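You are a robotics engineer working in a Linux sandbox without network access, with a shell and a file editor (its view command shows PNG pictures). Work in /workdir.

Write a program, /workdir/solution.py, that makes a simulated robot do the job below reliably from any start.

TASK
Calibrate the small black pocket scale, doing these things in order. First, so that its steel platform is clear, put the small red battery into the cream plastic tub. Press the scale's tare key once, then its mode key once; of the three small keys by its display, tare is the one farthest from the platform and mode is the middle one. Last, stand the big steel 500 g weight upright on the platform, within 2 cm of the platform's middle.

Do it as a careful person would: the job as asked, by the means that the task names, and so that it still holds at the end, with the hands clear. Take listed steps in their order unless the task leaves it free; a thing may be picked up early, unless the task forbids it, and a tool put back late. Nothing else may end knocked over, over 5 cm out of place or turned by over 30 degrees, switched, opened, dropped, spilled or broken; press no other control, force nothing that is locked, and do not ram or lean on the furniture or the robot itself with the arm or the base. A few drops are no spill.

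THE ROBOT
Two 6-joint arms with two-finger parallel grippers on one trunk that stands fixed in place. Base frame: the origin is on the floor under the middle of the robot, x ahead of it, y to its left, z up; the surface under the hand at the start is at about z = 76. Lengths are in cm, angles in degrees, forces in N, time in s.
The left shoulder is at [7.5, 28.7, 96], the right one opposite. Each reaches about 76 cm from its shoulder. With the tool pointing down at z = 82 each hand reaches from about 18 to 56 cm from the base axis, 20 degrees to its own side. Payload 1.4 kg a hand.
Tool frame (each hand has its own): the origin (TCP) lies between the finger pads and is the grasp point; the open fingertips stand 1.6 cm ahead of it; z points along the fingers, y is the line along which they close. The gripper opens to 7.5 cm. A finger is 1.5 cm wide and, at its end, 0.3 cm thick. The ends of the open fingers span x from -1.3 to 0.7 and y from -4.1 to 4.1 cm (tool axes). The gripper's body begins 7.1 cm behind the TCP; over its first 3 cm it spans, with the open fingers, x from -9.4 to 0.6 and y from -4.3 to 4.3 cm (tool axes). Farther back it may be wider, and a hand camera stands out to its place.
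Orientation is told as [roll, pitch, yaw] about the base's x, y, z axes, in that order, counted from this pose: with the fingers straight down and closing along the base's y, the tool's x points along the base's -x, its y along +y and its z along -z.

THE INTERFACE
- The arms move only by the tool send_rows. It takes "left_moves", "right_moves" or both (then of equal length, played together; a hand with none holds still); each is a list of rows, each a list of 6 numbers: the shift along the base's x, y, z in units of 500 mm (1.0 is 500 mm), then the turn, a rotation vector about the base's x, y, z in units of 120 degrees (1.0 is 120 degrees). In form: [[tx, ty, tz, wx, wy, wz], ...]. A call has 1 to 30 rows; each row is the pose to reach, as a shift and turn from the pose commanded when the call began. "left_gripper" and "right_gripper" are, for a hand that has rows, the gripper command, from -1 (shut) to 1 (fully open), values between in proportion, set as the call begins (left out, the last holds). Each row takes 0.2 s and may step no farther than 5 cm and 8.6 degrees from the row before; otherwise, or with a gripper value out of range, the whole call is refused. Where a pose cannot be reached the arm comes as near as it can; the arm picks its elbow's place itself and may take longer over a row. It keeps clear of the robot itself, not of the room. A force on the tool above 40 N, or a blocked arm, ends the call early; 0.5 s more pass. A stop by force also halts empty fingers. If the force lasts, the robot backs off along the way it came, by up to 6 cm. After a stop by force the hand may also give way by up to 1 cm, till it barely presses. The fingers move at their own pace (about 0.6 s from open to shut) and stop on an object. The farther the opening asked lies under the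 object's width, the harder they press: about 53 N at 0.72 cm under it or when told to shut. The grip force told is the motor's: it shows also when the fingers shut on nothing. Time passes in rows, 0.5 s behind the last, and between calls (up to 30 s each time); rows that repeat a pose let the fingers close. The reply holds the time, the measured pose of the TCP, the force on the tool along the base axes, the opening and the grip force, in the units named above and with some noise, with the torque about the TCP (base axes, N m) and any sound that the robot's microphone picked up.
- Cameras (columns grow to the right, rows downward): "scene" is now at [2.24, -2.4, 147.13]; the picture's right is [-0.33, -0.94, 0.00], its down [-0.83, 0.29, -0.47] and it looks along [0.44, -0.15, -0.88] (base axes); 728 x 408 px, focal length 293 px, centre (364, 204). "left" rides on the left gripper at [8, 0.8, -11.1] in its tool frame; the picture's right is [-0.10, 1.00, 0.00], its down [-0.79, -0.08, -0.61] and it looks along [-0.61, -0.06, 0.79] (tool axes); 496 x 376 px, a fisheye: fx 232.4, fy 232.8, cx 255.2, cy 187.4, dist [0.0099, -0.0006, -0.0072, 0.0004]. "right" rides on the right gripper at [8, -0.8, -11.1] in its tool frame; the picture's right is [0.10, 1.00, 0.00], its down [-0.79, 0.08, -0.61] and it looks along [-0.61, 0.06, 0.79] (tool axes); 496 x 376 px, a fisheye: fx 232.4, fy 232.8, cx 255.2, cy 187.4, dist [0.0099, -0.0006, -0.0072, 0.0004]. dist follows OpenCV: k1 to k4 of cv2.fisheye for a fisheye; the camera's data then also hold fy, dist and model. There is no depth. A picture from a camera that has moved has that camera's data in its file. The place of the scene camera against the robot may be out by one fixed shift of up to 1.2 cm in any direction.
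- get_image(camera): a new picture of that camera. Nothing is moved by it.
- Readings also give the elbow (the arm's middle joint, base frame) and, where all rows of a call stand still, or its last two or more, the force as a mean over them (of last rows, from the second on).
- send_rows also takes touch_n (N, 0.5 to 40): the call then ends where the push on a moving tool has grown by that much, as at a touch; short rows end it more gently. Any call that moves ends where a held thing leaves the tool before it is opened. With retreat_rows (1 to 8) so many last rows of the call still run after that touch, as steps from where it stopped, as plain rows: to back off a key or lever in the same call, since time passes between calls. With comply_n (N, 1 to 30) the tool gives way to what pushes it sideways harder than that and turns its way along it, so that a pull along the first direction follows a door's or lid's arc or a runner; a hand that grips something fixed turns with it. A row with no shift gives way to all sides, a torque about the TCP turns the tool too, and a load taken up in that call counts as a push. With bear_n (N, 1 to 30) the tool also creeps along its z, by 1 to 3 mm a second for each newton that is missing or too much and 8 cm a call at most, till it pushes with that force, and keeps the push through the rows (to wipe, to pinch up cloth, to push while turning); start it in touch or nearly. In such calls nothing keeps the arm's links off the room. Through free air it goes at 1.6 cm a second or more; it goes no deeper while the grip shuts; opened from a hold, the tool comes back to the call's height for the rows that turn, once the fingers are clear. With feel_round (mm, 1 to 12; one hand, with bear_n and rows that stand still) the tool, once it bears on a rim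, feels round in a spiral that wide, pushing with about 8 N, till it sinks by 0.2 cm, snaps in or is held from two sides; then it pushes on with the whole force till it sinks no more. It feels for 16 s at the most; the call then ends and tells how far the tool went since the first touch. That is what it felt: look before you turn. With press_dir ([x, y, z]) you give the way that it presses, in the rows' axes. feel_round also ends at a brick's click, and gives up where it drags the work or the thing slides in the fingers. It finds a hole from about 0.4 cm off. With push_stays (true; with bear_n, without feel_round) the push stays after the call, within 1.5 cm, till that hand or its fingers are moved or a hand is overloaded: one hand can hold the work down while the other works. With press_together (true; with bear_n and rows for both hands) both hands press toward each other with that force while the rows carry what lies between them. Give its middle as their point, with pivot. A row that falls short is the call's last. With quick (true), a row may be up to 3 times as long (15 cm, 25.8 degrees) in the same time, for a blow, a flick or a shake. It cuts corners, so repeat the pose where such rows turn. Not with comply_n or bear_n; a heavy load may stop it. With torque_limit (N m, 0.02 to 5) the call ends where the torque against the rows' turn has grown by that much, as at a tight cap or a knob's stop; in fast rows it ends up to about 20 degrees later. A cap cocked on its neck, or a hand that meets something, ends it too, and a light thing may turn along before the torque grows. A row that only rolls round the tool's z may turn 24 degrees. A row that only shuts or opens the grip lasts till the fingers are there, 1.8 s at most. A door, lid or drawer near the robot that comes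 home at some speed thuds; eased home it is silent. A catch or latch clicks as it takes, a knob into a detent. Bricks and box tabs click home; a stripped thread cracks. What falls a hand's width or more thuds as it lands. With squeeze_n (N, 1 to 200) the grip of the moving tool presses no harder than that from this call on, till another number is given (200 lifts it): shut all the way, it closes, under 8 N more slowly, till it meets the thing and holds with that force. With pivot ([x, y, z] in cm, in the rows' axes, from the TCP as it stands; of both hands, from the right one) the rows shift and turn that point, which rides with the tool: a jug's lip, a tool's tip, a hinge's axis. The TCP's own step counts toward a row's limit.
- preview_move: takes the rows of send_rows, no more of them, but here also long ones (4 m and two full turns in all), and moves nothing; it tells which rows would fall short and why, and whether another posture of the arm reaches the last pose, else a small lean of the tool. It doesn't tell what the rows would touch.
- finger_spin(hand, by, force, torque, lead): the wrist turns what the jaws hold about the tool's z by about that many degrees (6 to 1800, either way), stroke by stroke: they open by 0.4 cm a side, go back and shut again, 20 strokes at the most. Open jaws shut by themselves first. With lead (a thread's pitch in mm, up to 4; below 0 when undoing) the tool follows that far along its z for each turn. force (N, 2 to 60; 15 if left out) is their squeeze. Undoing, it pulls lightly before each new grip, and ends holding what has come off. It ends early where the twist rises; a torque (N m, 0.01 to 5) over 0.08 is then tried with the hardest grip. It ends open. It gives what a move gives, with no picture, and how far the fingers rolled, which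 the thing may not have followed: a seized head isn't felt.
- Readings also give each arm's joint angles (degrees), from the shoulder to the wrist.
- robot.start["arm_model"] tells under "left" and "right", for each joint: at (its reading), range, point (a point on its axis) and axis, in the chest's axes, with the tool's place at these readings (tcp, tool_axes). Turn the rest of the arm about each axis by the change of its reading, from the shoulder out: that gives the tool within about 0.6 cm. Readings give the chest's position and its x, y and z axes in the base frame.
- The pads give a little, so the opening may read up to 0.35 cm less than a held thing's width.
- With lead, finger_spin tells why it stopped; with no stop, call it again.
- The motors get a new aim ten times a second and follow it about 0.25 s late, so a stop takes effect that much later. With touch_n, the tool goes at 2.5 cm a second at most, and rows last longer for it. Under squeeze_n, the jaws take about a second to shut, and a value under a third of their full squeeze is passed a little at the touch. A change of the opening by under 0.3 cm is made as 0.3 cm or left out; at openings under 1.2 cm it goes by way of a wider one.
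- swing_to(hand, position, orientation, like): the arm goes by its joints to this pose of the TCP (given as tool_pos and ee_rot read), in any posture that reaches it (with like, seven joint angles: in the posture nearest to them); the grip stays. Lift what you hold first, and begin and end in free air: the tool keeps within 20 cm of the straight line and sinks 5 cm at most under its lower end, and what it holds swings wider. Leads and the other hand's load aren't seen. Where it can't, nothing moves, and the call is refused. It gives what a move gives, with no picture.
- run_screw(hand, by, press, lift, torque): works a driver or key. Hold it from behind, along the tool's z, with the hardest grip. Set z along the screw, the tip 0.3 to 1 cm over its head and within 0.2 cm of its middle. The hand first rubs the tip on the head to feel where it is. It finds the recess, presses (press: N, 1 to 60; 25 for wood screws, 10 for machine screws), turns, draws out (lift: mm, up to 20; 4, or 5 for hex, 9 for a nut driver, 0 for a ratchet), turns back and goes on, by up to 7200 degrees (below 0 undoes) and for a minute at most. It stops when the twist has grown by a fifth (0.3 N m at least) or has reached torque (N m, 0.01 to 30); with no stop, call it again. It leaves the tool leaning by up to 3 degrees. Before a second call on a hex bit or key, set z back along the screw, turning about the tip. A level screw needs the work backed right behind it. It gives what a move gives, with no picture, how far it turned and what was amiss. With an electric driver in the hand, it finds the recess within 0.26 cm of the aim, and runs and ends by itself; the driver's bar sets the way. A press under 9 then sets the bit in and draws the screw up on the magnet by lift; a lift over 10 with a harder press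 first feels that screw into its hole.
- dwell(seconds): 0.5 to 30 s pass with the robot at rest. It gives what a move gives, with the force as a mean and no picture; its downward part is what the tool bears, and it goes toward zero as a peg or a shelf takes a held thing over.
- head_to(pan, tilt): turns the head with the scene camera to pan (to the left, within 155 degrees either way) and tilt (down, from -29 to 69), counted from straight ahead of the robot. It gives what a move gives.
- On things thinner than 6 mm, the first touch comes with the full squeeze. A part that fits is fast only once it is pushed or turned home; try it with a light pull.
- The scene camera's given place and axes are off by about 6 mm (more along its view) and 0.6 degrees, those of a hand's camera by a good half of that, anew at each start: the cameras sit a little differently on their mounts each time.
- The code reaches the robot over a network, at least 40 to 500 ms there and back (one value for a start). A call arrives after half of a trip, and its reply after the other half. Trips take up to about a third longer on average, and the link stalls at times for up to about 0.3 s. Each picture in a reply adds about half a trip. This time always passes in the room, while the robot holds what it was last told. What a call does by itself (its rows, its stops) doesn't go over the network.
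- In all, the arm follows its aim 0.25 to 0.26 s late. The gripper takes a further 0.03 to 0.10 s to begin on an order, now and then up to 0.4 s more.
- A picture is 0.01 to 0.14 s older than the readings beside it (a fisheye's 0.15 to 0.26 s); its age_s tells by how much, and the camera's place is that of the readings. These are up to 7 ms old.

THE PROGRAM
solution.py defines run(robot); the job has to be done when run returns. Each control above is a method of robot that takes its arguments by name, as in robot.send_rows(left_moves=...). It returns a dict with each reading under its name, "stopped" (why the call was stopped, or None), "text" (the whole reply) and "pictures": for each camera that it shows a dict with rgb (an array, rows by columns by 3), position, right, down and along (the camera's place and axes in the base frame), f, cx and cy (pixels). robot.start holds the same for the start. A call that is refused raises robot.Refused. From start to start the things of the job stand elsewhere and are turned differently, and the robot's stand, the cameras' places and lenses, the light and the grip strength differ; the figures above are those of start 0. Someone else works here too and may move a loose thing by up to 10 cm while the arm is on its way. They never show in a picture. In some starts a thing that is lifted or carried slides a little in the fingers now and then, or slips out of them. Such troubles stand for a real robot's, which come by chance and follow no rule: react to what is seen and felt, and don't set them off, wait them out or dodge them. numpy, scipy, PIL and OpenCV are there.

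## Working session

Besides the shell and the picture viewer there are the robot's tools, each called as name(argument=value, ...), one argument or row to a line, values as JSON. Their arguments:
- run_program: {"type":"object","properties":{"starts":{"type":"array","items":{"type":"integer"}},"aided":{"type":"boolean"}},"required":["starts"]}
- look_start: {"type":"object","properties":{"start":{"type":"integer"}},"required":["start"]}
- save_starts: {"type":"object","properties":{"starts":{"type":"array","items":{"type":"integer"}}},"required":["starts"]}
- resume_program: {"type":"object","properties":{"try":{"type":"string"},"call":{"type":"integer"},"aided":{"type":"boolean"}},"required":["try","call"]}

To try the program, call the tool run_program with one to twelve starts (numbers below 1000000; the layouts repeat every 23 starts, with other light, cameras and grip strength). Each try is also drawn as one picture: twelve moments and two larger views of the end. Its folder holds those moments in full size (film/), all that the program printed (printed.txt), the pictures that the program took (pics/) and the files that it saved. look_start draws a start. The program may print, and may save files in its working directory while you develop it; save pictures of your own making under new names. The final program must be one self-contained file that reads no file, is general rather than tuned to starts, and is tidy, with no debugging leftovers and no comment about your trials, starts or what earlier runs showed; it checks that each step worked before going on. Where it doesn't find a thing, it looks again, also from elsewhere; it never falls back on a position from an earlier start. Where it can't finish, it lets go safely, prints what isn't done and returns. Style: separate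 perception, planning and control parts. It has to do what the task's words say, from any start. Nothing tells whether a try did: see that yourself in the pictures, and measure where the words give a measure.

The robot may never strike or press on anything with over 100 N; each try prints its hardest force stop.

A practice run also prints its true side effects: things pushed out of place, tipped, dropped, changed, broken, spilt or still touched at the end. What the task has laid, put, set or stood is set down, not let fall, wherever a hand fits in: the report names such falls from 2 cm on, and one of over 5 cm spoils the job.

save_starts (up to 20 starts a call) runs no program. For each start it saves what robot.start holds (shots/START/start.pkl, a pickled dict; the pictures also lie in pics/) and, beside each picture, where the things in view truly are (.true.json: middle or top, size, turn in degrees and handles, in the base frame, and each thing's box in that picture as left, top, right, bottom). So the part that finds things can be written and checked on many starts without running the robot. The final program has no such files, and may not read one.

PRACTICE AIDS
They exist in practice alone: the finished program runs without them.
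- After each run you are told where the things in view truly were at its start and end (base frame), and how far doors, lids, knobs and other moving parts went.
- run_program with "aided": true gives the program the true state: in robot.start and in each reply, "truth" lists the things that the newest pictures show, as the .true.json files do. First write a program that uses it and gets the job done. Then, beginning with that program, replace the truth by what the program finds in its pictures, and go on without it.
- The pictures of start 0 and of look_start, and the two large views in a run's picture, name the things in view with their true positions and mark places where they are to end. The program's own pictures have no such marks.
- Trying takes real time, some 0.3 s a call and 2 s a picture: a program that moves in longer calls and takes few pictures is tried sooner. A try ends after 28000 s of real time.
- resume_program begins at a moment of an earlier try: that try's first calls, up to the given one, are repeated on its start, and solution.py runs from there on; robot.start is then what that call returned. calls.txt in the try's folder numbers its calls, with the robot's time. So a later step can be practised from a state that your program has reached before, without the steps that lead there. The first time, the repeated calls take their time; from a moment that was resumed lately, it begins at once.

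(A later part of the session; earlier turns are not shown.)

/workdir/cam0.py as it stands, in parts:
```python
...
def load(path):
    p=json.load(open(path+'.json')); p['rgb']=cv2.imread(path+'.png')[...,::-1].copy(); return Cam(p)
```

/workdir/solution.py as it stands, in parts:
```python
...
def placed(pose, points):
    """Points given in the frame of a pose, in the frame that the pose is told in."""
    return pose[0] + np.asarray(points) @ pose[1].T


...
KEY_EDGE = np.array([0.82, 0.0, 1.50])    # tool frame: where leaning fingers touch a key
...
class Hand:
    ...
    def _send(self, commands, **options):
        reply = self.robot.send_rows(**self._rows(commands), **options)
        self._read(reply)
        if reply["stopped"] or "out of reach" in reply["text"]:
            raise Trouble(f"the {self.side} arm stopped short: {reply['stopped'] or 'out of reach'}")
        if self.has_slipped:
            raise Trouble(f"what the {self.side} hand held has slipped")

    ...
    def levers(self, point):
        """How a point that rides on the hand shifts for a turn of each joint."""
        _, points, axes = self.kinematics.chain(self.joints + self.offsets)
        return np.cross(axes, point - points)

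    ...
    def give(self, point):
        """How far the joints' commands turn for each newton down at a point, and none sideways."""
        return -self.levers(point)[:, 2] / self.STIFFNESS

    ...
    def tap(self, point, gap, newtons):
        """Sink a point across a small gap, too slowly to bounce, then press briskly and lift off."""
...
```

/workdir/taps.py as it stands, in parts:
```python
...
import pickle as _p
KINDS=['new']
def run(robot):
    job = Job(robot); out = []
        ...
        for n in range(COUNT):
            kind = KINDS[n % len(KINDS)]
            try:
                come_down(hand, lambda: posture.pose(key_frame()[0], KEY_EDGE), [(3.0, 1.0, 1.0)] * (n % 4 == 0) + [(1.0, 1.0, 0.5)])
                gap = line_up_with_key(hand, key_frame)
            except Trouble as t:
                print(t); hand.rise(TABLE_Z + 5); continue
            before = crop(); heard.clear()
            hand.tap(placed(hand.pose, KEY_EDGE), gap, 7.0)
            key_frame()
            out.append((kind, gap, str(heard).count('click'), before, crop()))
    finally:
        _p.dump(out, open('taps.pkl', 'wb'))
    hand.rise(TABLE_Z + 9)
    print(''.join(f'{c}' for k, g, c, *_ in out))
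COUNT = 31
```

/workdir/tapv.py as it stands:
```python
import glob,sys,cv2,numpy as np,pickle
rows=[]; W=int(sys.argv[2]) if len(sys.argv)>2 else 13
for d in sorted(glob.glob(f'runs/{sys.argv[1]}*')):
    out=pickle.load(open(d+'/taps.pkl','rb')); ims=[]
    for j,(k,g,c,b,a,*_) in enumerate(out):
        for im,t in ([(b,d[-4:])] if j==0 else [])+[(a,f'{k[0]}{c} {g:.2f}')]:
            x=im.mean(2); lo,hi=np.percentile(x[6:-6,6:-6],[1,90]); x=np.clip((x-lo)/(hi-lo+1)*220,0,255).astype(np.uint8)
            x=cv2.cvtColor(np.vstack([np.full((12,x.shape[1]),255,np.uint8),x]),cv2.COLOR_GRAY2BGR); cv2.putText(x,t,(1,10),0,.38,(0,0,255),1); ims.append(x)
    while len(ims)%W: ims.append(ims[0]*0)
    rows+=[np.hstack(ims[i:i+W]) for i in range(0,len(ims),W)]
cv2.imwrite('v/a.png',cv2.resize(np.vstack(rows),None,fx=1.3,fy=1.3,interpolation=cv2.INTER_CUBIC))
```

View /workdir/v/a.png

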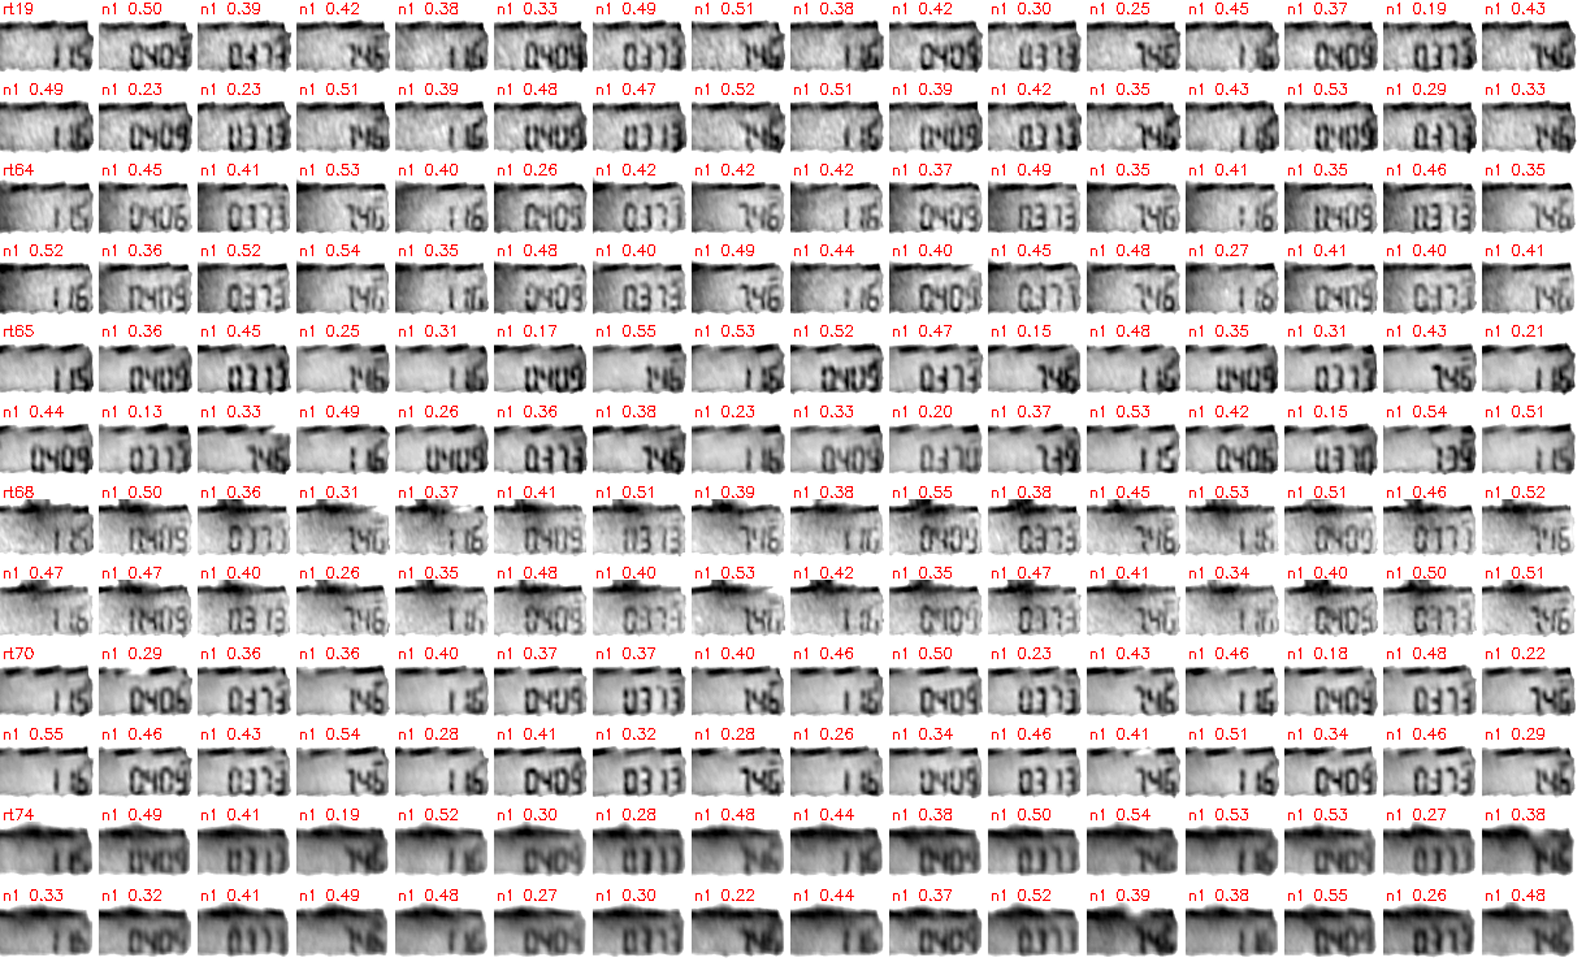

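```bash
cd /workdir && cat > tapc.py <<'EOF'
import glob,sys,cv2,numpy as np,pickle,collections
def prep(im):
    x=np.log(im.mean(2).astype(np.float32)+5); return cv2.GaussianBlur(x,(0,0),1)-cv2.GaussianBlur(x,(0,0),5)
def seq(d):
    out=pickle.load(open(d+'/taps.pkl','rb')); return out,[prep(out[0][3])]+[prep(o[4]) for o in out]
T=[[] for _ in range(4)]
for s in (19,64,70,74):
    for i,x in enumerate(seq(f'runs/035_start{s}')[1][:17]):
        if i: T[i%4].append(x[17:43,14:68])
def label(x):
    return int(np.argmax([np.mean(sorted(cv2.matchTemplate(x[11:49,9:73],t,cv2.TM_CCOEFF_NORMED).max() for t in ts)[-4:]) for ts in T]))
tot=collections.defaultdict(collections.Counter)
for d in sorted(glob.glob(f'runs/{sys.argv[1]}*')):
    out,xs=seq(d); L=[label(x) for x in xs]; st=np.diff(L)%4
    print(d[5:],[(j,o[0],round(o[1],2),o[2],int(s),*o[5:]) for j,(o,s) in enumerate(zip(out,st)) if s!=1 or o[2]!=1])
    for o,s in zip(out,st): tot[o[0]][int(s)]+=1
print({k:dict(v) for k,v in tot.items()})
EOF
python tapc.py 035
python - <<'EOF'
s=open('/workdir/taps.py').read()
s=s.replace("KINDS=['new']\n",'''def tap_variant(self, point, gap, newtons, kind):
    over, shares = {'short': (-0.2, [0.25, 0.7, 1, 0.6]), 'deep': (0.4, [0.25, 0.7, 1, 0.6]), 'gentle': (-0.2, [0.1, 0.22, 0.4, 0.75, 1, 0.6])}[kind]
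    sink = np.eye(6)[self.SHOULDER] / -self.levers(point)[self.SHOULDER, 2]
    lead = np.sign(sink) * self.DEAD_BAND
    landing = np.linspace(self.joints, self.joints + (gap + over) * sink + lead, 10)[1:]
    pressing = [landing[-1] + share * newtons * self.give(point) for share in shares]
    lifted = self.joints - 1.2 * sink
    self._send([*landing, *pressing, self.joints, lifted - lead, lifted - lead, lifted])
KINDS=['short','deep','gentle']
''').replace("hand.tap(placed(hand.pose, KEY_EDGE), gap, 7.0)","tap_variant(hand, placed(hand.pose, KEY_EDGE), gap, 7.0, kind)").replace("COUNT = 31","COUNT = 60")
open('/workdir/taps.py','w').write(s)
EOF
cat src/*.py taps.py > solution.py; python -m py_compile solution.py
```

```text
035_start19 []
035_start64 []
035_start65 [(5, 'new', np.float64(0.55), 1, 2), (25, 'new', np.float64(0.37), 1, 2), (26, 'new', np.float64(0.53), 1, 0), (29, 'new', np.float64(0.54), 1, 2), (30, 'new', np.float64(0.51), 1, 0)]
035_start68 []
035_start70 []
035_start74 []
{'new': {1: 181, 2: 3, 0: 2}}
```

run_program(
  starts=[65,70,64],
  aided=true,
)

```text
start 65: the program ran to its end; ended at 817 s after 836 calls; force stops 0; side effects: none; picture: runs/036_start65/film.png
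truly, at the start (base frame, cm): battery middle [55.6, 1.0, 78.6], turned 167.0 degrees; spent battery tub middle [46.5, 16.3, 79.0], turned -147.0 degrees; calibration weight middle [52.3, -16.0, 79.3], turned -49.0 degrees; pocket scale platform top [54.9, 0.0, 78.1], turned -90.0 degrees; pocket scale middle [53.5, 0.0, 77.1], turned -90.0 degrees
truly, at the end (base frame, cm): battery middle [55.6, 1.0, 78.6], turned 167.0 degrees; spent battery tub middle [46.5, 16.3, 79.0], turned -147.0 degrees; tare key middle [48.7, -2.0, 78.0], slid to -0.0 (shut 0.0, open 0.1); mode key middle [49.3, -2.0, 78.0], slid to -0.0 (shut 0.0, open 0.1); calibration weight middle [52.3, -16.0, 79.3], turned -49.0 degrees; pocket scale platform top [54.9, 0.0, 78.1], turned -90.0 degrees; power key middle [50.0, -2.0, 78.0], slid to -0.0 (shut 0.0, open 0.1); pocket scale middle [53.5, 0.0, 77.1], turned -90.0 degrees; woven mat middle [78.0, -2.0, 76.1], its own corners [[61.5, 21.0, 76.1], [61.5, -25.0, 76.1], [94.5, -25.0, 76.1], [94.5, 21.0, 76.1]], 100% lying open; weighing dish middle [65.5, 27.5, 77.1], turned -90.0 degrees; tester slider middle [64.4, -33.7, 77.7], slid to 0.0 (shut 0.0, open 2.0); small weighing dish middle [75.0, 27.5, 76.8], turned -90.0 degrees; battery tester middle [66.6, -37.0, 77.0], turned -90.0 degrees; scale cover middle [88.5, 11.6, 76.6], turned -6.0 degrees; right work table drawer middle [69.2, -33.3, 66.2], slid to 0.0 (shut 0.0, open 66.1)
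truly, parts that move: tester slider slides from 0 (shut) to 20 (open) mm: 0 at the start, 0 to 0 on the way, 0 at the end; right work table drawer slides from 0 (shut) to 661 (open) mm: 0 at the start, 0 to 0 on the way, 0 at the end; left work table drawer slides from 0 (shut) to 661 (open) mm: 0 at the start, 0 to 0 on the way, 0 at the end; tare key slides from 0 (shut) to 1 (open) mm: -0 at the start, -0 to -0 on the way, -0 at the end; mode key slides from 0 (shut) to 1 (open) mm: -0 at the start, -0 to -0 on the way, -0 at the end; power key slides from 0 (shut) to 1 (open) mm: -0 at the start, -0 to -0 on the way, -0 at the end
111111111111111111111111111111111111111111111111111111111111

start 70: the program ran to its end; ended at 983 s after 790 calls; force stops 0; side effects: none; picture: runs/036_start70/film.png
truly, at the start (base frame, cm): battery middle [47.7, 2.0, 78.6], turned -158.0 degrees; spent battery tub middle [38.2, 10.9, 79.0], turned -72.0 degrees; calibration weight middle [44.0, -13.4, 79.3], turned -164.0 degrees; pocket scale platform top [44.9, 0.0, 78.1], turned -90.0 degrees; pocket scale middle [43.5, 0.0, 77.1], turned -90.0 degrees; weighing dish middle [55.5, 27.5, 77.1], turned -90.0 degrees; small weighing dish middle [65.0, 27.5, 76.8], turned -90.0 degrees; tester slider middle [54.4, -33.7, 77.7], slid to 0.0 (shut 0.0, open 2.0)
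truly, at the end (base frame, cm): battery middle [47.7, 2.0, 78.6], turned -158.0 degrees; spent battery tub middle [38.2, 10.9, 79.0], turned -72.0 degrees; tare key middle [38.7, -2.0, 78.0], slid to -0.0 (shut 0.0, open 0.1); mode key middle [39.3, -2.0, 78.0], slid to -0.0 (shut 0.0, open 0.1); calibration weight middle [44.0, -13.4, 79.3], turned -164.0 degrees; pocket scale platform top [44.9, 0.0, 78.1], turned -90.0 degrees; power key middle [40.0, -2.0, 78.0], slid to -0.0 (shut 0.0, open 0.1); pocket scale middle [43.5, 0.0, 77.1], turned -90.0 degrees; woven mat middle [68.0, -2.0, 76.1], its own corners [[51.5, 21.0, 76.1], [51.5, -25.0, 76.1], [84.5, -25.0, 76.1], [84.5, 21.0, 76.1]], 100% lying open; weighing dish middle [55.5, 27.5, 77.1], turned -90.0 degrees; tester slider middle [54.4, -33.7, 77.7], slid to 0.0 (shut 0.0, open 2.0); small weighing dish middle [65.0, 27.5, 76.8], turned -90.0 degrees; battery tester middle [56.6, -37.0, 77.0], turned -90.0 degrees; scale cover middle [78.5, 11.6, 76.6], turned -6.0 degrees; right work table drawer middle [59.2, -33.3, 66.2], slid to 0.0 (shut 0.0, open 66.1); teaspoon middle [60.0, 47.0, 76.7], turned -82.0 degrees
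truly, parts that move: tester slider slides from 0 (shut) to 20 (open) mm: 0 at the start, 0 to 0 on the way, 0 at the end; left work table drawer slides from 0 (shut) to 661 (open) mm: 0 at the start, 0 to 0 on the way, 0 at the end; right work table drawer slides from 0 (shut) to 661 (open) mm: 0 at the start, 0 to 0 on the way, 0 at the end; tare key slides from 0 (shut) to 1 (open) mm: -0 at the start, -0 to -0 on the way, -0 at the end; mode key slides from 0 (shut) to 1 (open) mm: -0 at the start, -0 to -0 on the way, -0 at the end; power key slides from 0 (shut) to 1 (open) mm: -0 at the start, -0 to -0 on the way, -0 at the end
111111111111111111111111111111111111111111111111111111111111

start 64: the program ran to its end; ended at 1205 s after 812 calls; force stops 0; side effects: none; picture: runs/036_start64/film.png
truly, at the start (base frame, cm): battery middle [41.5, 2.7, 78.6], turned -17.0 degrees; spent battery tub middle [37.8, 10.4, 79.0], turned 172.0 degrees; calibration weight middle [45.0, -21.0, 79.3], turned 13.0 degrees; pocket scale platform top [44.9, 0.0, 78.1], turned -90.0 degrees; pocket scale middle [43.5, 0.0, 77.1], turned -90.0 degrees; tester slider middle [54.4, -33.7, 77.7], slid to 0.0 (shut 0.0, open 2.0); battery tester middle [56.6, -37.0, 77.0], turned -90.0 degrees; weighing dish middle [55.5, 27.5, 77.1], turned -90.0 degrees
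truly, at the end (base frame, cm): battery middle [41.5, 2.7, 78.6], turned -17.0 degrees; spent battery tub middle [37.8, 10.4, 79.0], turned 172.0 degrees; tare key middle [38.7, -2.0, 78.0], slid to -0.0 (shut 0.0, open 0.1); mode key middle [39.3, -2.0, 78.0], slid to -0.0 (shut 0.0, open 0.1); calibration weight middle [45.0, -21.0, 79.3], turned 13.0 degrees; pocket scale platform top [44.9, 0.0, 78.1], turned -90.0 degrees; power key middle [40.0, -2.0, 78.0], slid to -0.0 (shut 0.0, open 0.1); pocket scale middle [43.5, 0.0, 77.1], turned -90.0 degrees; woven mat middle [68.0, -2.0, 76.1], its own corners [[51.5, 21.0, 76.1], [51.5, -25.0, 76.1], [84.5, -25.0, 76.1], [84.5, 21.0, 76.1]], 100% lying open; weighing dish middle [55.5, 27.5, 77.1], turned -90.0 degrees; tester slider middle [54.4, -33.7, 77.7], slid to 0.0 (shut 0.0, open 2.0); small weighing dish middle [65.0, 27.5, 76.8], turned -90.0 degrees; battery tester middle [56.6, -37.0, 77.0], turned -90.0 degrees; scale cover middle [78.5, 11.6, 76.6], turned -6.0 degrees; right work table drawer middle [59.2, -33.3, 66.2], slid to 0.0 (shut 0.0, open 66.1); teaspoon middle [60.0, 47.0, 76.7], turned -82.0 degrees
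truly, parts that move: tester slider slides from 0 (shut) to 20 (open) mm: 0 at the start, 0 to 0 on the way, 0 at the end; right work table drawer slides from 0 (shut) to 661 (open) mm: 0 at the start, 0 to 0 on the way, 0 at the end; left work table drawer slides from 0 (shut) to 661 (open) mm: 0 at the start, 0 to 0 on the way, 0 at the end; tare key slides from 0 (shut) to 1 (open) mm: -0 at the start, -0 to -0 on the way, -0 at the end; mode key slides from 0 (shut) to 1 (open) mm: -0 at the start, -0 to -0 on the way, -0 at the end; power key slides from 0 (shut) to 1 (open) mm: -0 at the start, -0 to -0 on the way, -0 at the end
111111111111111111111111111111111111111111111111111111111111
```

```bash
cd /workdir && python tapc.py 036
```

```text
036_start64 [(2, 'gentle', np.float64(0.33), 1, 2), (3, 'short', np.float64(0.33), 1, 0), (46, 'deep', np.float64(0.39), 1, 0)]
036_start65 [(22, 'deep', np.float64(0.4), 1, 2), (29, 'gentle', np.float64(0.4), 1, 2), (40, 'deep', np.float64(0.42), 1, 2), (41, 'gentle', np.float64(0.49), 1, 0), (44, 'gentle', np.float64(0.4), 1, 2), (45, 'short', np.float64(0.36), 1, 0)]
036_start70 [(10, 'deep', np.float64(0.5), 1, 0)]
{'short': {1: 58, 0: 2}, 'deep': {1: 56, 0: 2, 2: 2}, 'gentle': {2: 3, 1: 56, 0: 1}}
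```

```bash
cd /workdir && python tapv.py 036_start65 16
```

```text
(no output)
```

View /workdir/v/a.png

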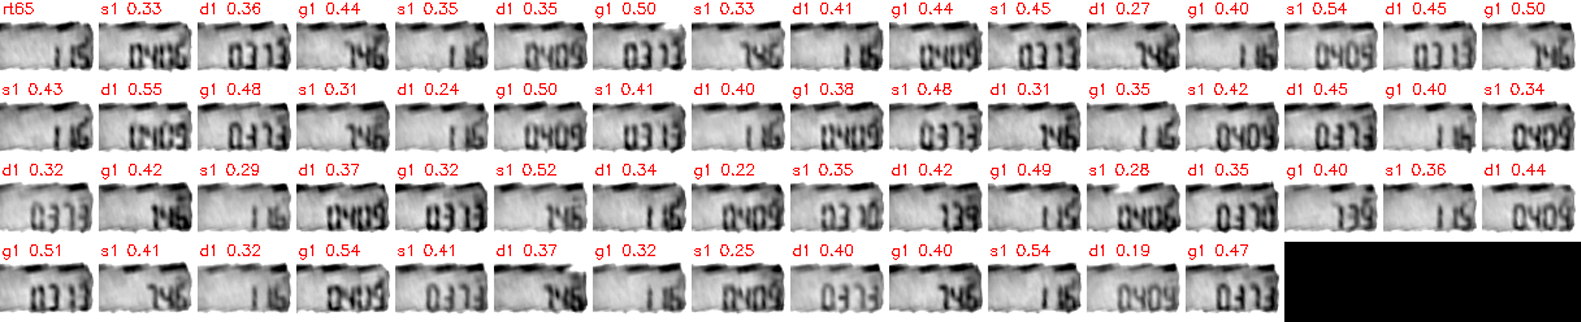

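```bash
cd /workdir && python - <<'EOF'
import re
s=open('/workdir/taps.py').read()
s=re.sub(r"over, shares = .*\n","over, shares = {'level': 0.0, 'short': -0.25, 'deep': 0.2}[kind], [0.55, 1, 1, 0.4]\n",s)
s=s.replace("KINDS=['short','deep','gentle']","KINDS=['level','short','level','deep']").replace("gap, 7.0, kind","gap, 8.0, kind").replace("COUNT = 60","COUNT = 79")
open('/workdir/taps.py','w').write(s)
s=open('/workdir/tapc.py').read()
s=s.replace("def label(x)","for i,x in enumerate(seq('runs/036_start65')[1][40:47]): T[(i+2)%4]+=[x[17:43,14:68]]*2\ndef label(x)").replace("round(o[1],2)","round(float(o[1]),2)")
open('/workdir/tapc.py','w').write(s)
EOF
python tapc.py 036; cat src/*.py taps.py > solution.py; python -m py_compile solution.py
```

```text
036_start64 [(46, 'deep', 0.39, 1, 0)]
036_start65 [(22, 'deep', 0.4, 1, 2), (29, 'gentle', 0.4, 1, 2)]
036_start70 [(10, 'deep', 0.5, 1, 0)]
{'short': {1: 60}, 'deep': {1: 57, 0: 2, 2: 1}, 'gentle': {1: 59, 2: 1}}
```

run_program(
  starts=[65,42,19,70,74],
  aided=true,
)

```text
start 65: the program ran to its end; ended at 1096 s after 1138 calls; force stops 0; side effects: none; picture: runs/037_start65/film.png
truly, at the start (base frame, cm): battery middle [55.6, 1.0, 78.6], turned 167.0 degrees; spent battery tub middle [46.5, 16.3, 79.0], turned -147.0 degrees; calibration weight middle [52.3, -16.0, 79.3], turned -49.0 degrees; pocket scale platform top [54.9, 0.0, 78.1], turned -90.0 degrees; pocket scale middle [53.5, 0.0, 77.1], turned -90.0 degrees
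truly, at the end (base frame, cm): battery middle [55.7, 1.0, 78.6], turned 167.0 degrees; spent battery tub middle [46.5, 16.3, 79.0], turned -147.0 degrees; tare key middle [48.7, -2.0, 78.0], slid to -0.0 (shut 0.0, open 0.1); mode key middle [49.3, -2.0, 78.0], slid to -0.0 (shut 0.0, open 0.1); calibration weight middle [52.3, -16.0, 79.3], turned -49.0 degrees; pocket scale platform top [54.9, 0.0, 78.1], turned -90.0 degrees; power key middle [50.0, -2.0, 78.0], slid to -0.0 (shut 0.0, open 0.1); pocket scale middle [53.5, 0.0, 77.1], turned -90.0 degrees; woven mat middle [78.0, -2.0, 76.1], its own corners [[61.5, 21.0, 76.1], [61.5, -25.0, 76.1], [94.5, -25.0, 76.1], [94.5, 21.0, 76.1]], 100% lying open; weighing dish middle [65.5, 27.5, 77.1], turned -90.0 degrees; tester slider middle [64.4, -33.7, 77.7], slid to 0.0 (shut 0.0, open 2.0); small weighing dish middle [75.0, 27.5, 76.8], turned -90.0 degrees; battery tester middle [66.6, -37.0, 77.0], turned -90.0 degrees; scale cover middle [88.5, 11.6, 76.6], turned -6.0 degrees; right work table drawer middle [69.2, -33.3, 66.2], slid to 0.0 (shut 0.0, open 66.1)
truly, parts that move: tester slider slides from 0 (shut) to 20 (open) mm: 0 at the start, 0 to 0 on the way, 0 at the end; right work table drawer slides from 0 (shut) to 661 (open) mm: 0 at the start, 0 to 0 on the way, 0 at the end; left work table drawer slides from 0 (shut) to 661 (open) mm: 0 at the start, 0 to 0 on the way, 0 at the end; tare key slides from 0 (shut) to 1 (open) mm: -0 at the start, -0 to -0 on the way, -0 at the end; mode key slides from 0 (shut) to 1 (open) mm: -0 at the start, -0 to -0 on the way, -0 at the end; power key slides from 0 (shut) to 1 (open) mm: -0 at the start, -0 to -0 on the way, -0 at the end
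1111111111111111111111111111111111111111111111111111111111111111111111111111111

start 42: the program ran to its end; ended at 1184 s after 1078 calls; force stops 0; side effects: none; picture: runs/037_start42/film.png
truly, at the start (base frame, cm): battery middle [55.6, 1.0, 78.6], turned 167.0 degrees; spent battery tub middle [46.5, 16.3, 79.0], turned -147.0 degrees; calibration weight middle [52.3, -16.0, 79.3], turned -49.0 degrees; pocket scale platform top [54.9, 0.0, 78.1], turned -90.0 degrees; pocket scale middle [53.5, 0.0, 77.1], turned -90.0 degrees
truly, at the end (base frame, cm): battery middle [55.6, 1.0, 78.6], turned 167.0 degrees; spent battery tub middle [46.5, 16.3, 79.0], turned -147.0 degrees; tare key middle [48.7, -2.0, 78.0], slid to -0.0 (shut 0.0, open 0.1); mode key middle [49.3, -2.0, 78.0], slid to -0.0 (shut 0.0, open 0.1); calibration weight middle [52.3, -16.0, 79.3], turned -49.0 degrees; pocket scale platform top [54.9, 0.0, 78.1], turned -90.0 degrees; power key middle [50.0, -2.0, 78.0], slid to -0.0 (shut 0.0, open 0.1); pocket scale middle [53.5, 0.0, 77.1], turned -90.0 degrees; woven mat middle [78.0, -2.0, 76.1], its own corners [[61.5, 21.0, 76.1], [61.5, -25.0, 76.1], [94.5, -25.0, 76.1], [94.5, 21.0, 76.1]], 100% lying open; weighing dish middle [65.5, 27.5, 77.1], turned -90.0 degrees; tester slider middle [64.4, -33.7, 77.7], slid to 0.0 (shut 0.0, open 2.0); small weighing dish middle [75.0, 27.5, 76.8], turned -90.0 degrees; battery tester middle [66.6, -37.0, 77.0], turned -90.0 degrees; scale cover middle [88.5, 11.6, 76.6], turned -6.0 degrees; right work table drawer middle [69.2, -33.3, 66.2], slid to 0.0 (shut 0.0, open 66.1)
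truly, parts that move: tester slider slides from 0 (shut) to 20 (open) mm: 0 at the start, 0 to 0 on the way, 0 at the end; left work table drawer slides from 0 (shut) to 661 (open) mm: 0 at the start, 0 to 0 on the way, 0 at the end; right work table drawer slides from 0 (shut) to 661 (open) mm: 0 at the start, 0 to 0 on the way, 0 at the end; tare key slides from 0 (shut) to 1 (open) mm: -0 at the start, -0 to -0 on the way, -0 at the end; mode key slides from 0 (shut) to 1 (open) mm: -0 at the start, -0 to -0 on the way, -0 at the end; power key slides from 0 (shut) to 1 (open) mm: -0 at the start, -0 to -0 on the way, -0 at the end
1111111111111111111111111111111111111111111111111111111111111111111111111111111

start 19: the program ran to its end; ended at 1171 s after 1165 calls; force stops 0; side effects: none; picture: runs/037_start19/film.png
truly, at the start (base frame, cm): battery middle [55.6, 1.0, 78.6], turned 167.0 degrees; spent battery tub middle [46.5, 16.3, 79.0], turned -147.0 degrees; calibration weight middle [52.3, -16.0, 79.3], turned -49.0 degrees; pocket scale platform top [54.9, 0.0, 78.1], turned -90.0 degrees; pocket scale middle [53.5, 0.0, 77.1], turned -90.0 degrees; weighing dish middle [65.5, 27.5, 77.1], turned -90.0 degrees
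truly, at the end (base frame, cm): battery middle [55.6, 1.0, 78.6], turned 167.0 degrees; spent battery tub middle [46.5, 16.3, 79.0], turned -147.0 degrees; tare key middle [48.7, -2.0, 78.0], slid to -0.0 (shut 0.0, open 0.1); mode key middle [49.3, -2.0, 78.0], slid to -0.0 (shut 0.0, open 0.1); calibration weight middle [52.3, -16.0, 79.3], turned -49.0 degrees; pocket scale platform top [54.9, 0.0, 78.1], turned -90.0 degrees; power key middle [50.0, -2.0, 78.0], slid to -0.0 (shut 0.0, open 0.1); pocket scale middle [53.5, 0.0, 77.1], turned -90.0 degrees; woven mat middle [78.0, -2.0, 76.1], its own corners [[61.5, 21.0, 76.1], [61.5, -25.0, 76.1], [94.5, -25.0, 76.1], [94.5, 21.0, 76.1]], 100% lying open; weighing dish middle [65.5, 27.5, 77.1], turned -90.0 degrees; tester slider middle [64.5, -33.7, 77.7], slid to 0.0 (shut 0.0, open 2.0); small weighing dish middle [75.0, 27.5, 76.8], turned -90.0 degrees; battery tester middle [66.6, -37.0, 77.0], turned -90.0 degrees; scale cover middle [88.5, 11.6, 76.6], turned -6.0 degrees; right work table drawer middle [69.2, -33.3, 66.2], slid to 0.0 (shut 0.0, open 66.1)
truly, parts that move: tester slider slides from 0 (shut) to 20 (open) mm: 0 at the start, 0 to 0 on the way, 0 at the end; left work table drawer slides from 0 (shut) to 661 (open) mm: 0 at the start, 0 to 0 on the way, 0 at the end; right work table drawer slides from 0 (shut) to 661 (open) mm: 0 at the start, 0 to 0 on the way, 0 at the end; tare key slides from 0 (shut) to 1 (open) mm: -0 at the start, -0 to -0 on the way, -0 at the end; mode key slides from 0 (shut) to 1 (open) mm: -0 at the start, -0 to -0 on the way, -0 at the end; power key slides from 0 (shut) to 1 (open) mm: -0 at the start, -0 to -0 on the way, -0 at the end
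a key has clicked early
111111111111111111111111111111111111111111111111111111111111111111111111111111

start 70: the program ran to its end; ended at 1194 s after 964 calls; force stops 0; side effects: none; picture: runs/037_start70/film.png
truly, at the start (base frame, cm): battery middle [47.7, 2.0, 78.6], turned -158.0 degrees; spent battery tub middle [38.2, 10.9, 79.0], turned -72.0 degrees; calibration weight middle [44.0, -13.4, 79.3], turned -164.0 degrees; pocket scale platform top [44.9, 0.0, 78.1], turned -90.0 degrees; pocket scale middle [43.5, 0.0, 77.1], turned -90.0 degrees; weighing dish middle [55.5, 27.5, 77.1], turned -90.0 degrees; small weighing dish middle [65.0, 27.5, 76.8], turned -90.0 degrees; tester slider middle [54.4, -33.7, 77.7], slid to 0.0 (shut 0.0, open 2.0)
truly, at the end (base frame, cm): battery middle [47.7, 2.0, 78.6], turned -158.0 degrees; spent battery tub middle [38.2, 10.9, 79.0], turned -72.0 degrees; tare key middle [38.7, -2.0, 78.0], slid to -0.0 (shut 0.0, open 0.1); mode key middle [39.3, -2.0, 78.0], slid to -0.0 (shut 0.0, open 0.1); calibration weight middle [44.0, -13.4, 79.3], turned -164.0 degrees; pocket scale platform top [44.9, 0.0, 78.1], turned -90.0 degrees; power key middle [40.0, -2.0, 78.0], slid to -0.0 (shut 0.0, open 0.1); pocket scale middle [43.5, 0.0, 77.1], turned -90.0 degrees; woven mat middle [68.0, -2.0, 76.1], its own corners [[51.5, 21.0, 76.1], [51.5, -25.0, 76.1], [84.5, -25.0, 76.1], [84.5, 21.0, 76.1]], 100% lying open; weighing dish middle [55.5, 27.5, 77.1], turned -90.0 degrees; tester slider middle [54.4, -33.7, 77.7], slid to 0.0 (shut 0.0, open 2.0); small weighing dish middle [65.0, 27.5, 76.8], turned -90.0 degrees; battery tester middle [56.6, -37.0, 77.0], turned -90.0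 degrees; scale cover middle [78.5, 11.6, 76.6], turned -6.0 degrees; right work table drawer middle [59.2, -33.3, 66.2], slid to 0.0 (shut 0.0, open 66.1); teaspoon middle [60.0, 47.0, 76.7], turned -82.0 degrees
truly, parts that move: tester slider slides from 0 (shut) to 20 (open) mm: 0 at the start, 0 to 0 on the way, 0 at the end; left work table drawer slides from 0 (shut) to 661 (open) mm: 0 at the start, 0 to 0 on the way, 0 at the end; right work table drawer slides from 0 (shut) to 661 (open) mm: 0 at the start, 0 to 0 on the way, 0 at the end; tare key slides from 0 (shut) to 1 (open) mm: -0 at the start, -0 to -0 on the way, -0 at the end; mode key slides from 0 (shut) to 1 (open) mm: -0 at the start, -0 to -0 on the way, -0 at the end; power key slides from 0 (shut) to 1 (open) mm: -0 at the start, -0 to -0 on the way, -0 at the end
1111111111111111111111111111111111111111111111111111111111111111111111111111111

start 74: the program ran to its end; ended at 1087 s after 986 calls; force stops 0; side effects: none; picture: runs/037_start74/film.png
truly, at the start (base frame, cm): battery middle [42.3, 5.1, 78.6], turned 146.0 degrees; spent battery tub middle [46.7, 34.0, 79.0], turned 95.0 degrees; calibration weight middle [33.1, -12.8, 79.3], turned 61.0 degrees; pocket scale platform top [44.9, 5.0, 78.1], turned -90.0 degrees; pocket scale middle [43.5, 5.0, 77.1], turned -90.0 degrees; weighing dish middle [55.5, 32.5, 77.1], turned -90.0 degrees; tester slider middle [54.4, -28.7, 77.7], slid to 0.0 (shut 0.0, open 2.0)
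truly, at the end (base frame, cm): battery middle [42.3, 5.1, 78.6], turned 146.0 degrees; spent battery tub middle [46.7, 34.0, 79.0], turned 95.0 degrees; tare key middle [38.7, 3.0, 78.0], slid to -0.0 (shut 0.0, open 0.1); mode key middle [39.3, 3.0, 78.0], slid to -0.0 (shut 0.0, open 0.1); calibration weight middle [33.1, -12.8, 79.3], turned 61.0 degrees; pocket scale platform top [44.9, 5.0, 78.1], turned -90.0 degrees; power key middle [40.0, 3.0, 78.0], slid to -0.0 (shut 0.0, open 0.1); pocket scale middle [43.5, 5.0, 77.1], turned -90.0 degrees; woven mat middle [68.0, 3.0, 76.1], its own corners [[51.5, 26.0, 76.1], [51.5, -20.0, 76.1], [84.5, -20.0, 76.1], [84.5, 26.0, 76.1]], 100% lying open; weighing dish middle [55.5, 32.5, 77.1], turned -90.0 degrees; tester slider middle [54.4, -28.7, 77.7], slid to 0.0 (shut 0.0, open 2.0); wash bowl middle [40.0, -60.5, 78.8], turned -90.0 degrees; battery tester middle [56.6, -32.0, 77.0], turned -90.0 degrees; small weighing dish middle [65.0, 32.5, 76.8], turned -90.0 degrees; right work table drawer middle [59.2, -28.3, 66.2], slid to 0.0 (shut 0.0, open 66.1); scale cover middle [78.5, 16.6, 76.6], turned -6.0 degrees
truly, parts that move: tester slider slides from 0 (shut) to 20 (open) mm: 0 at the start, 0 to 0 on the way, 0 at the end; right work table drawer slides from 0 (shut) to 661 (open) mm: 0 at the start, 0 to 0 on the way, 0 at the end; left work table drawer slides from 0 (shut) to 661 (open) mm: 0 at the start, 0 to 0 on the way, 0 at the end; tare key slides from 0 (shut) to 1 (open) mm: -0 at the start, -0 to -0 on the way, -0 at the end; mode key slides from 0 (shut) to 1 (open) mm: -0 at the start, -0 to -0 on the way, -0 at the end; power key slides from 0 (shut) to 1 (open) mm: -0 at the start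, -0 to -0 on the way, -0 at the end
1111111111111111111111111111111111111111111111111111111111111111111111111111111
```

```bash
cd /workdir && python tapc.py 037
```

```text
037_start19 [(30, 'level', 0.42, 1, 0), (40, 'short', 0.12, 1, 2), (49, 'level', 0.37, 1, 2)]
037_start42 []
037_start65 []
037_start70 []
037_start74 []
{'level': {1: 197, 0: 1, 2: 1}, 'short': {1: 99, 2: 1}, 'deep': {1: 95}}
```

```bash
cd /workdir && python tapv.py 037_start19 16
```

```text
(no output)
```

View /workdir/v/a.png

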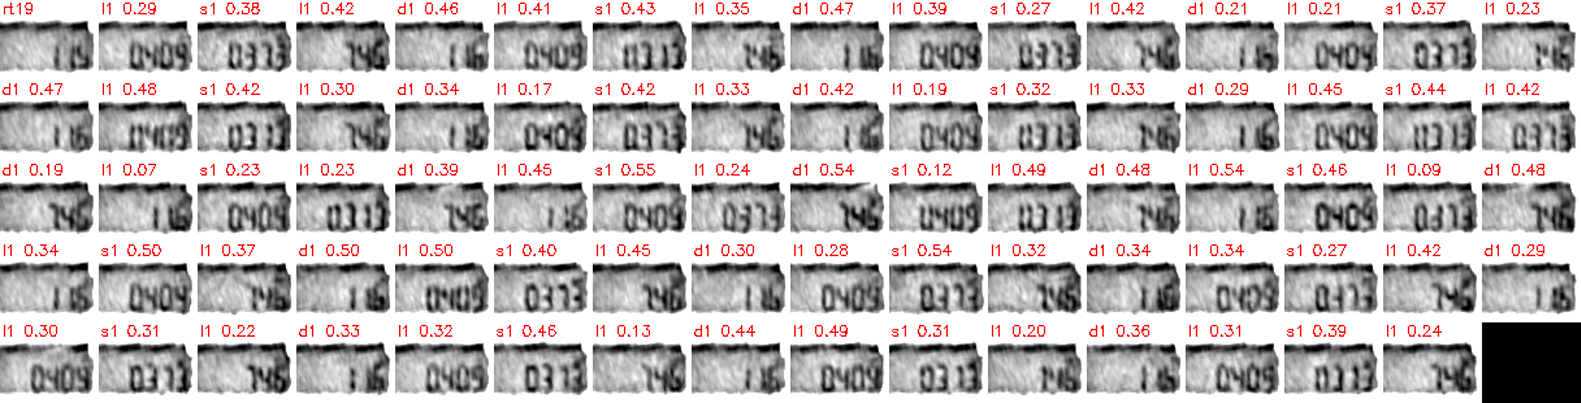

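```bash
cd /workdir && python - <<'EOF'
import pickle,cv2,numpy as np
rows=[]
for d,j in (('035_start65',5),('036_start65',22),('036_start65',29),('037_start19',30),('037_start19',40),('037_start19',49)):
    out=pickle.load(open(f'runs/{d}/taps.pkl','rb'))
    ims=[cv2.resize(cv2.normalize(x,None,0,255,cv2.NORM_MINMAX),None,fx=2,fy=2,interpolation=cv2.INTER_CUBIC) for x in (out[j-1][4],out[j][3],out[j][4])]
    r=np.vstack(ims); cv2.putText(r,f'{d[:3]} {j}',(2,14),0,.5,(255,0,0),1); rows.append(r)
cv2.imwrite('v/a.png',np.hstack(rows)[...,::-1])
EOF
python rp.py 030_start65 2>&1 | sed -n '/grip 0.0 0.0/,/grip 7.5/p' | grep -v "move\|grip" | cut -c1-120 | sed 's/(n.*tilt//' | head -60
```

```text
40    scale  0.1 edge-tare [1.81 2.85 7.09]
42    scale  0.2 edge-tare [-0.42 -0.1   2.78]
44    scale  0.6 edge-tare [0.07 0.11 1.18]
45    scale  0.6 edge-tare [0.23 0.23 1.24]
46   nudge [-0.27 -0.19 -0.96] 
47    scale  0.1 edge-tare [-0.15 -0.04  0.32]
48   nudge [0.25 0.1  0.  ] by_shoulder 
49    scale  0.1 edge-tare [0.3  0.3  0.47]
50   nudge [-0.18 -0.19 -0.  ] by_shoulder 
51    scale  0.3 edge-tare [-0.04  0.05  0.39]
52   nudge [0.16 0.02 0.  ] by_shoulder 
53    scale  0.4 edge-tare [0.18 0.11 0.47]
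54   nudge [-0.06 -0.04 -0.19] 
55    scale  0.1 edge-tare [ 0.03 -0.01  0.06]
56   !! None click
56   tap 0.06284050034224495 6.5
62    scale  0.2 edge-tare [2.03 1.84 7.21]
64    scale  0.1 edge-tare [0.3  0.06 2.77]
66    scale  0.2 edge-tare [0.83 0.02 1.37]
67    scale  0.0 edge-tare [0.83 0.02 1.38]
68   nudge [0.2  0.25 0.  ] by_shoulder 
69    scale  0.1 edge-tare [1.14 0.32 1.46]
70   nudge [-0.32 -0.22 -1.18] 
71    scale  0.2 edge-tare [0.67 0.08 0.51]
72   nudge [0.13 0.03 0.  ] by_shoulder 
73    scale  0.2 edge-tare [0.87 0.22 0.47]
74   nudge [-0.06 -0.04 -0.19] 
75    scale  0.0 edge-tare [0.75 0.14 0.18]
76   !! None click
76   tap 0.17549110380419478 6.5
```

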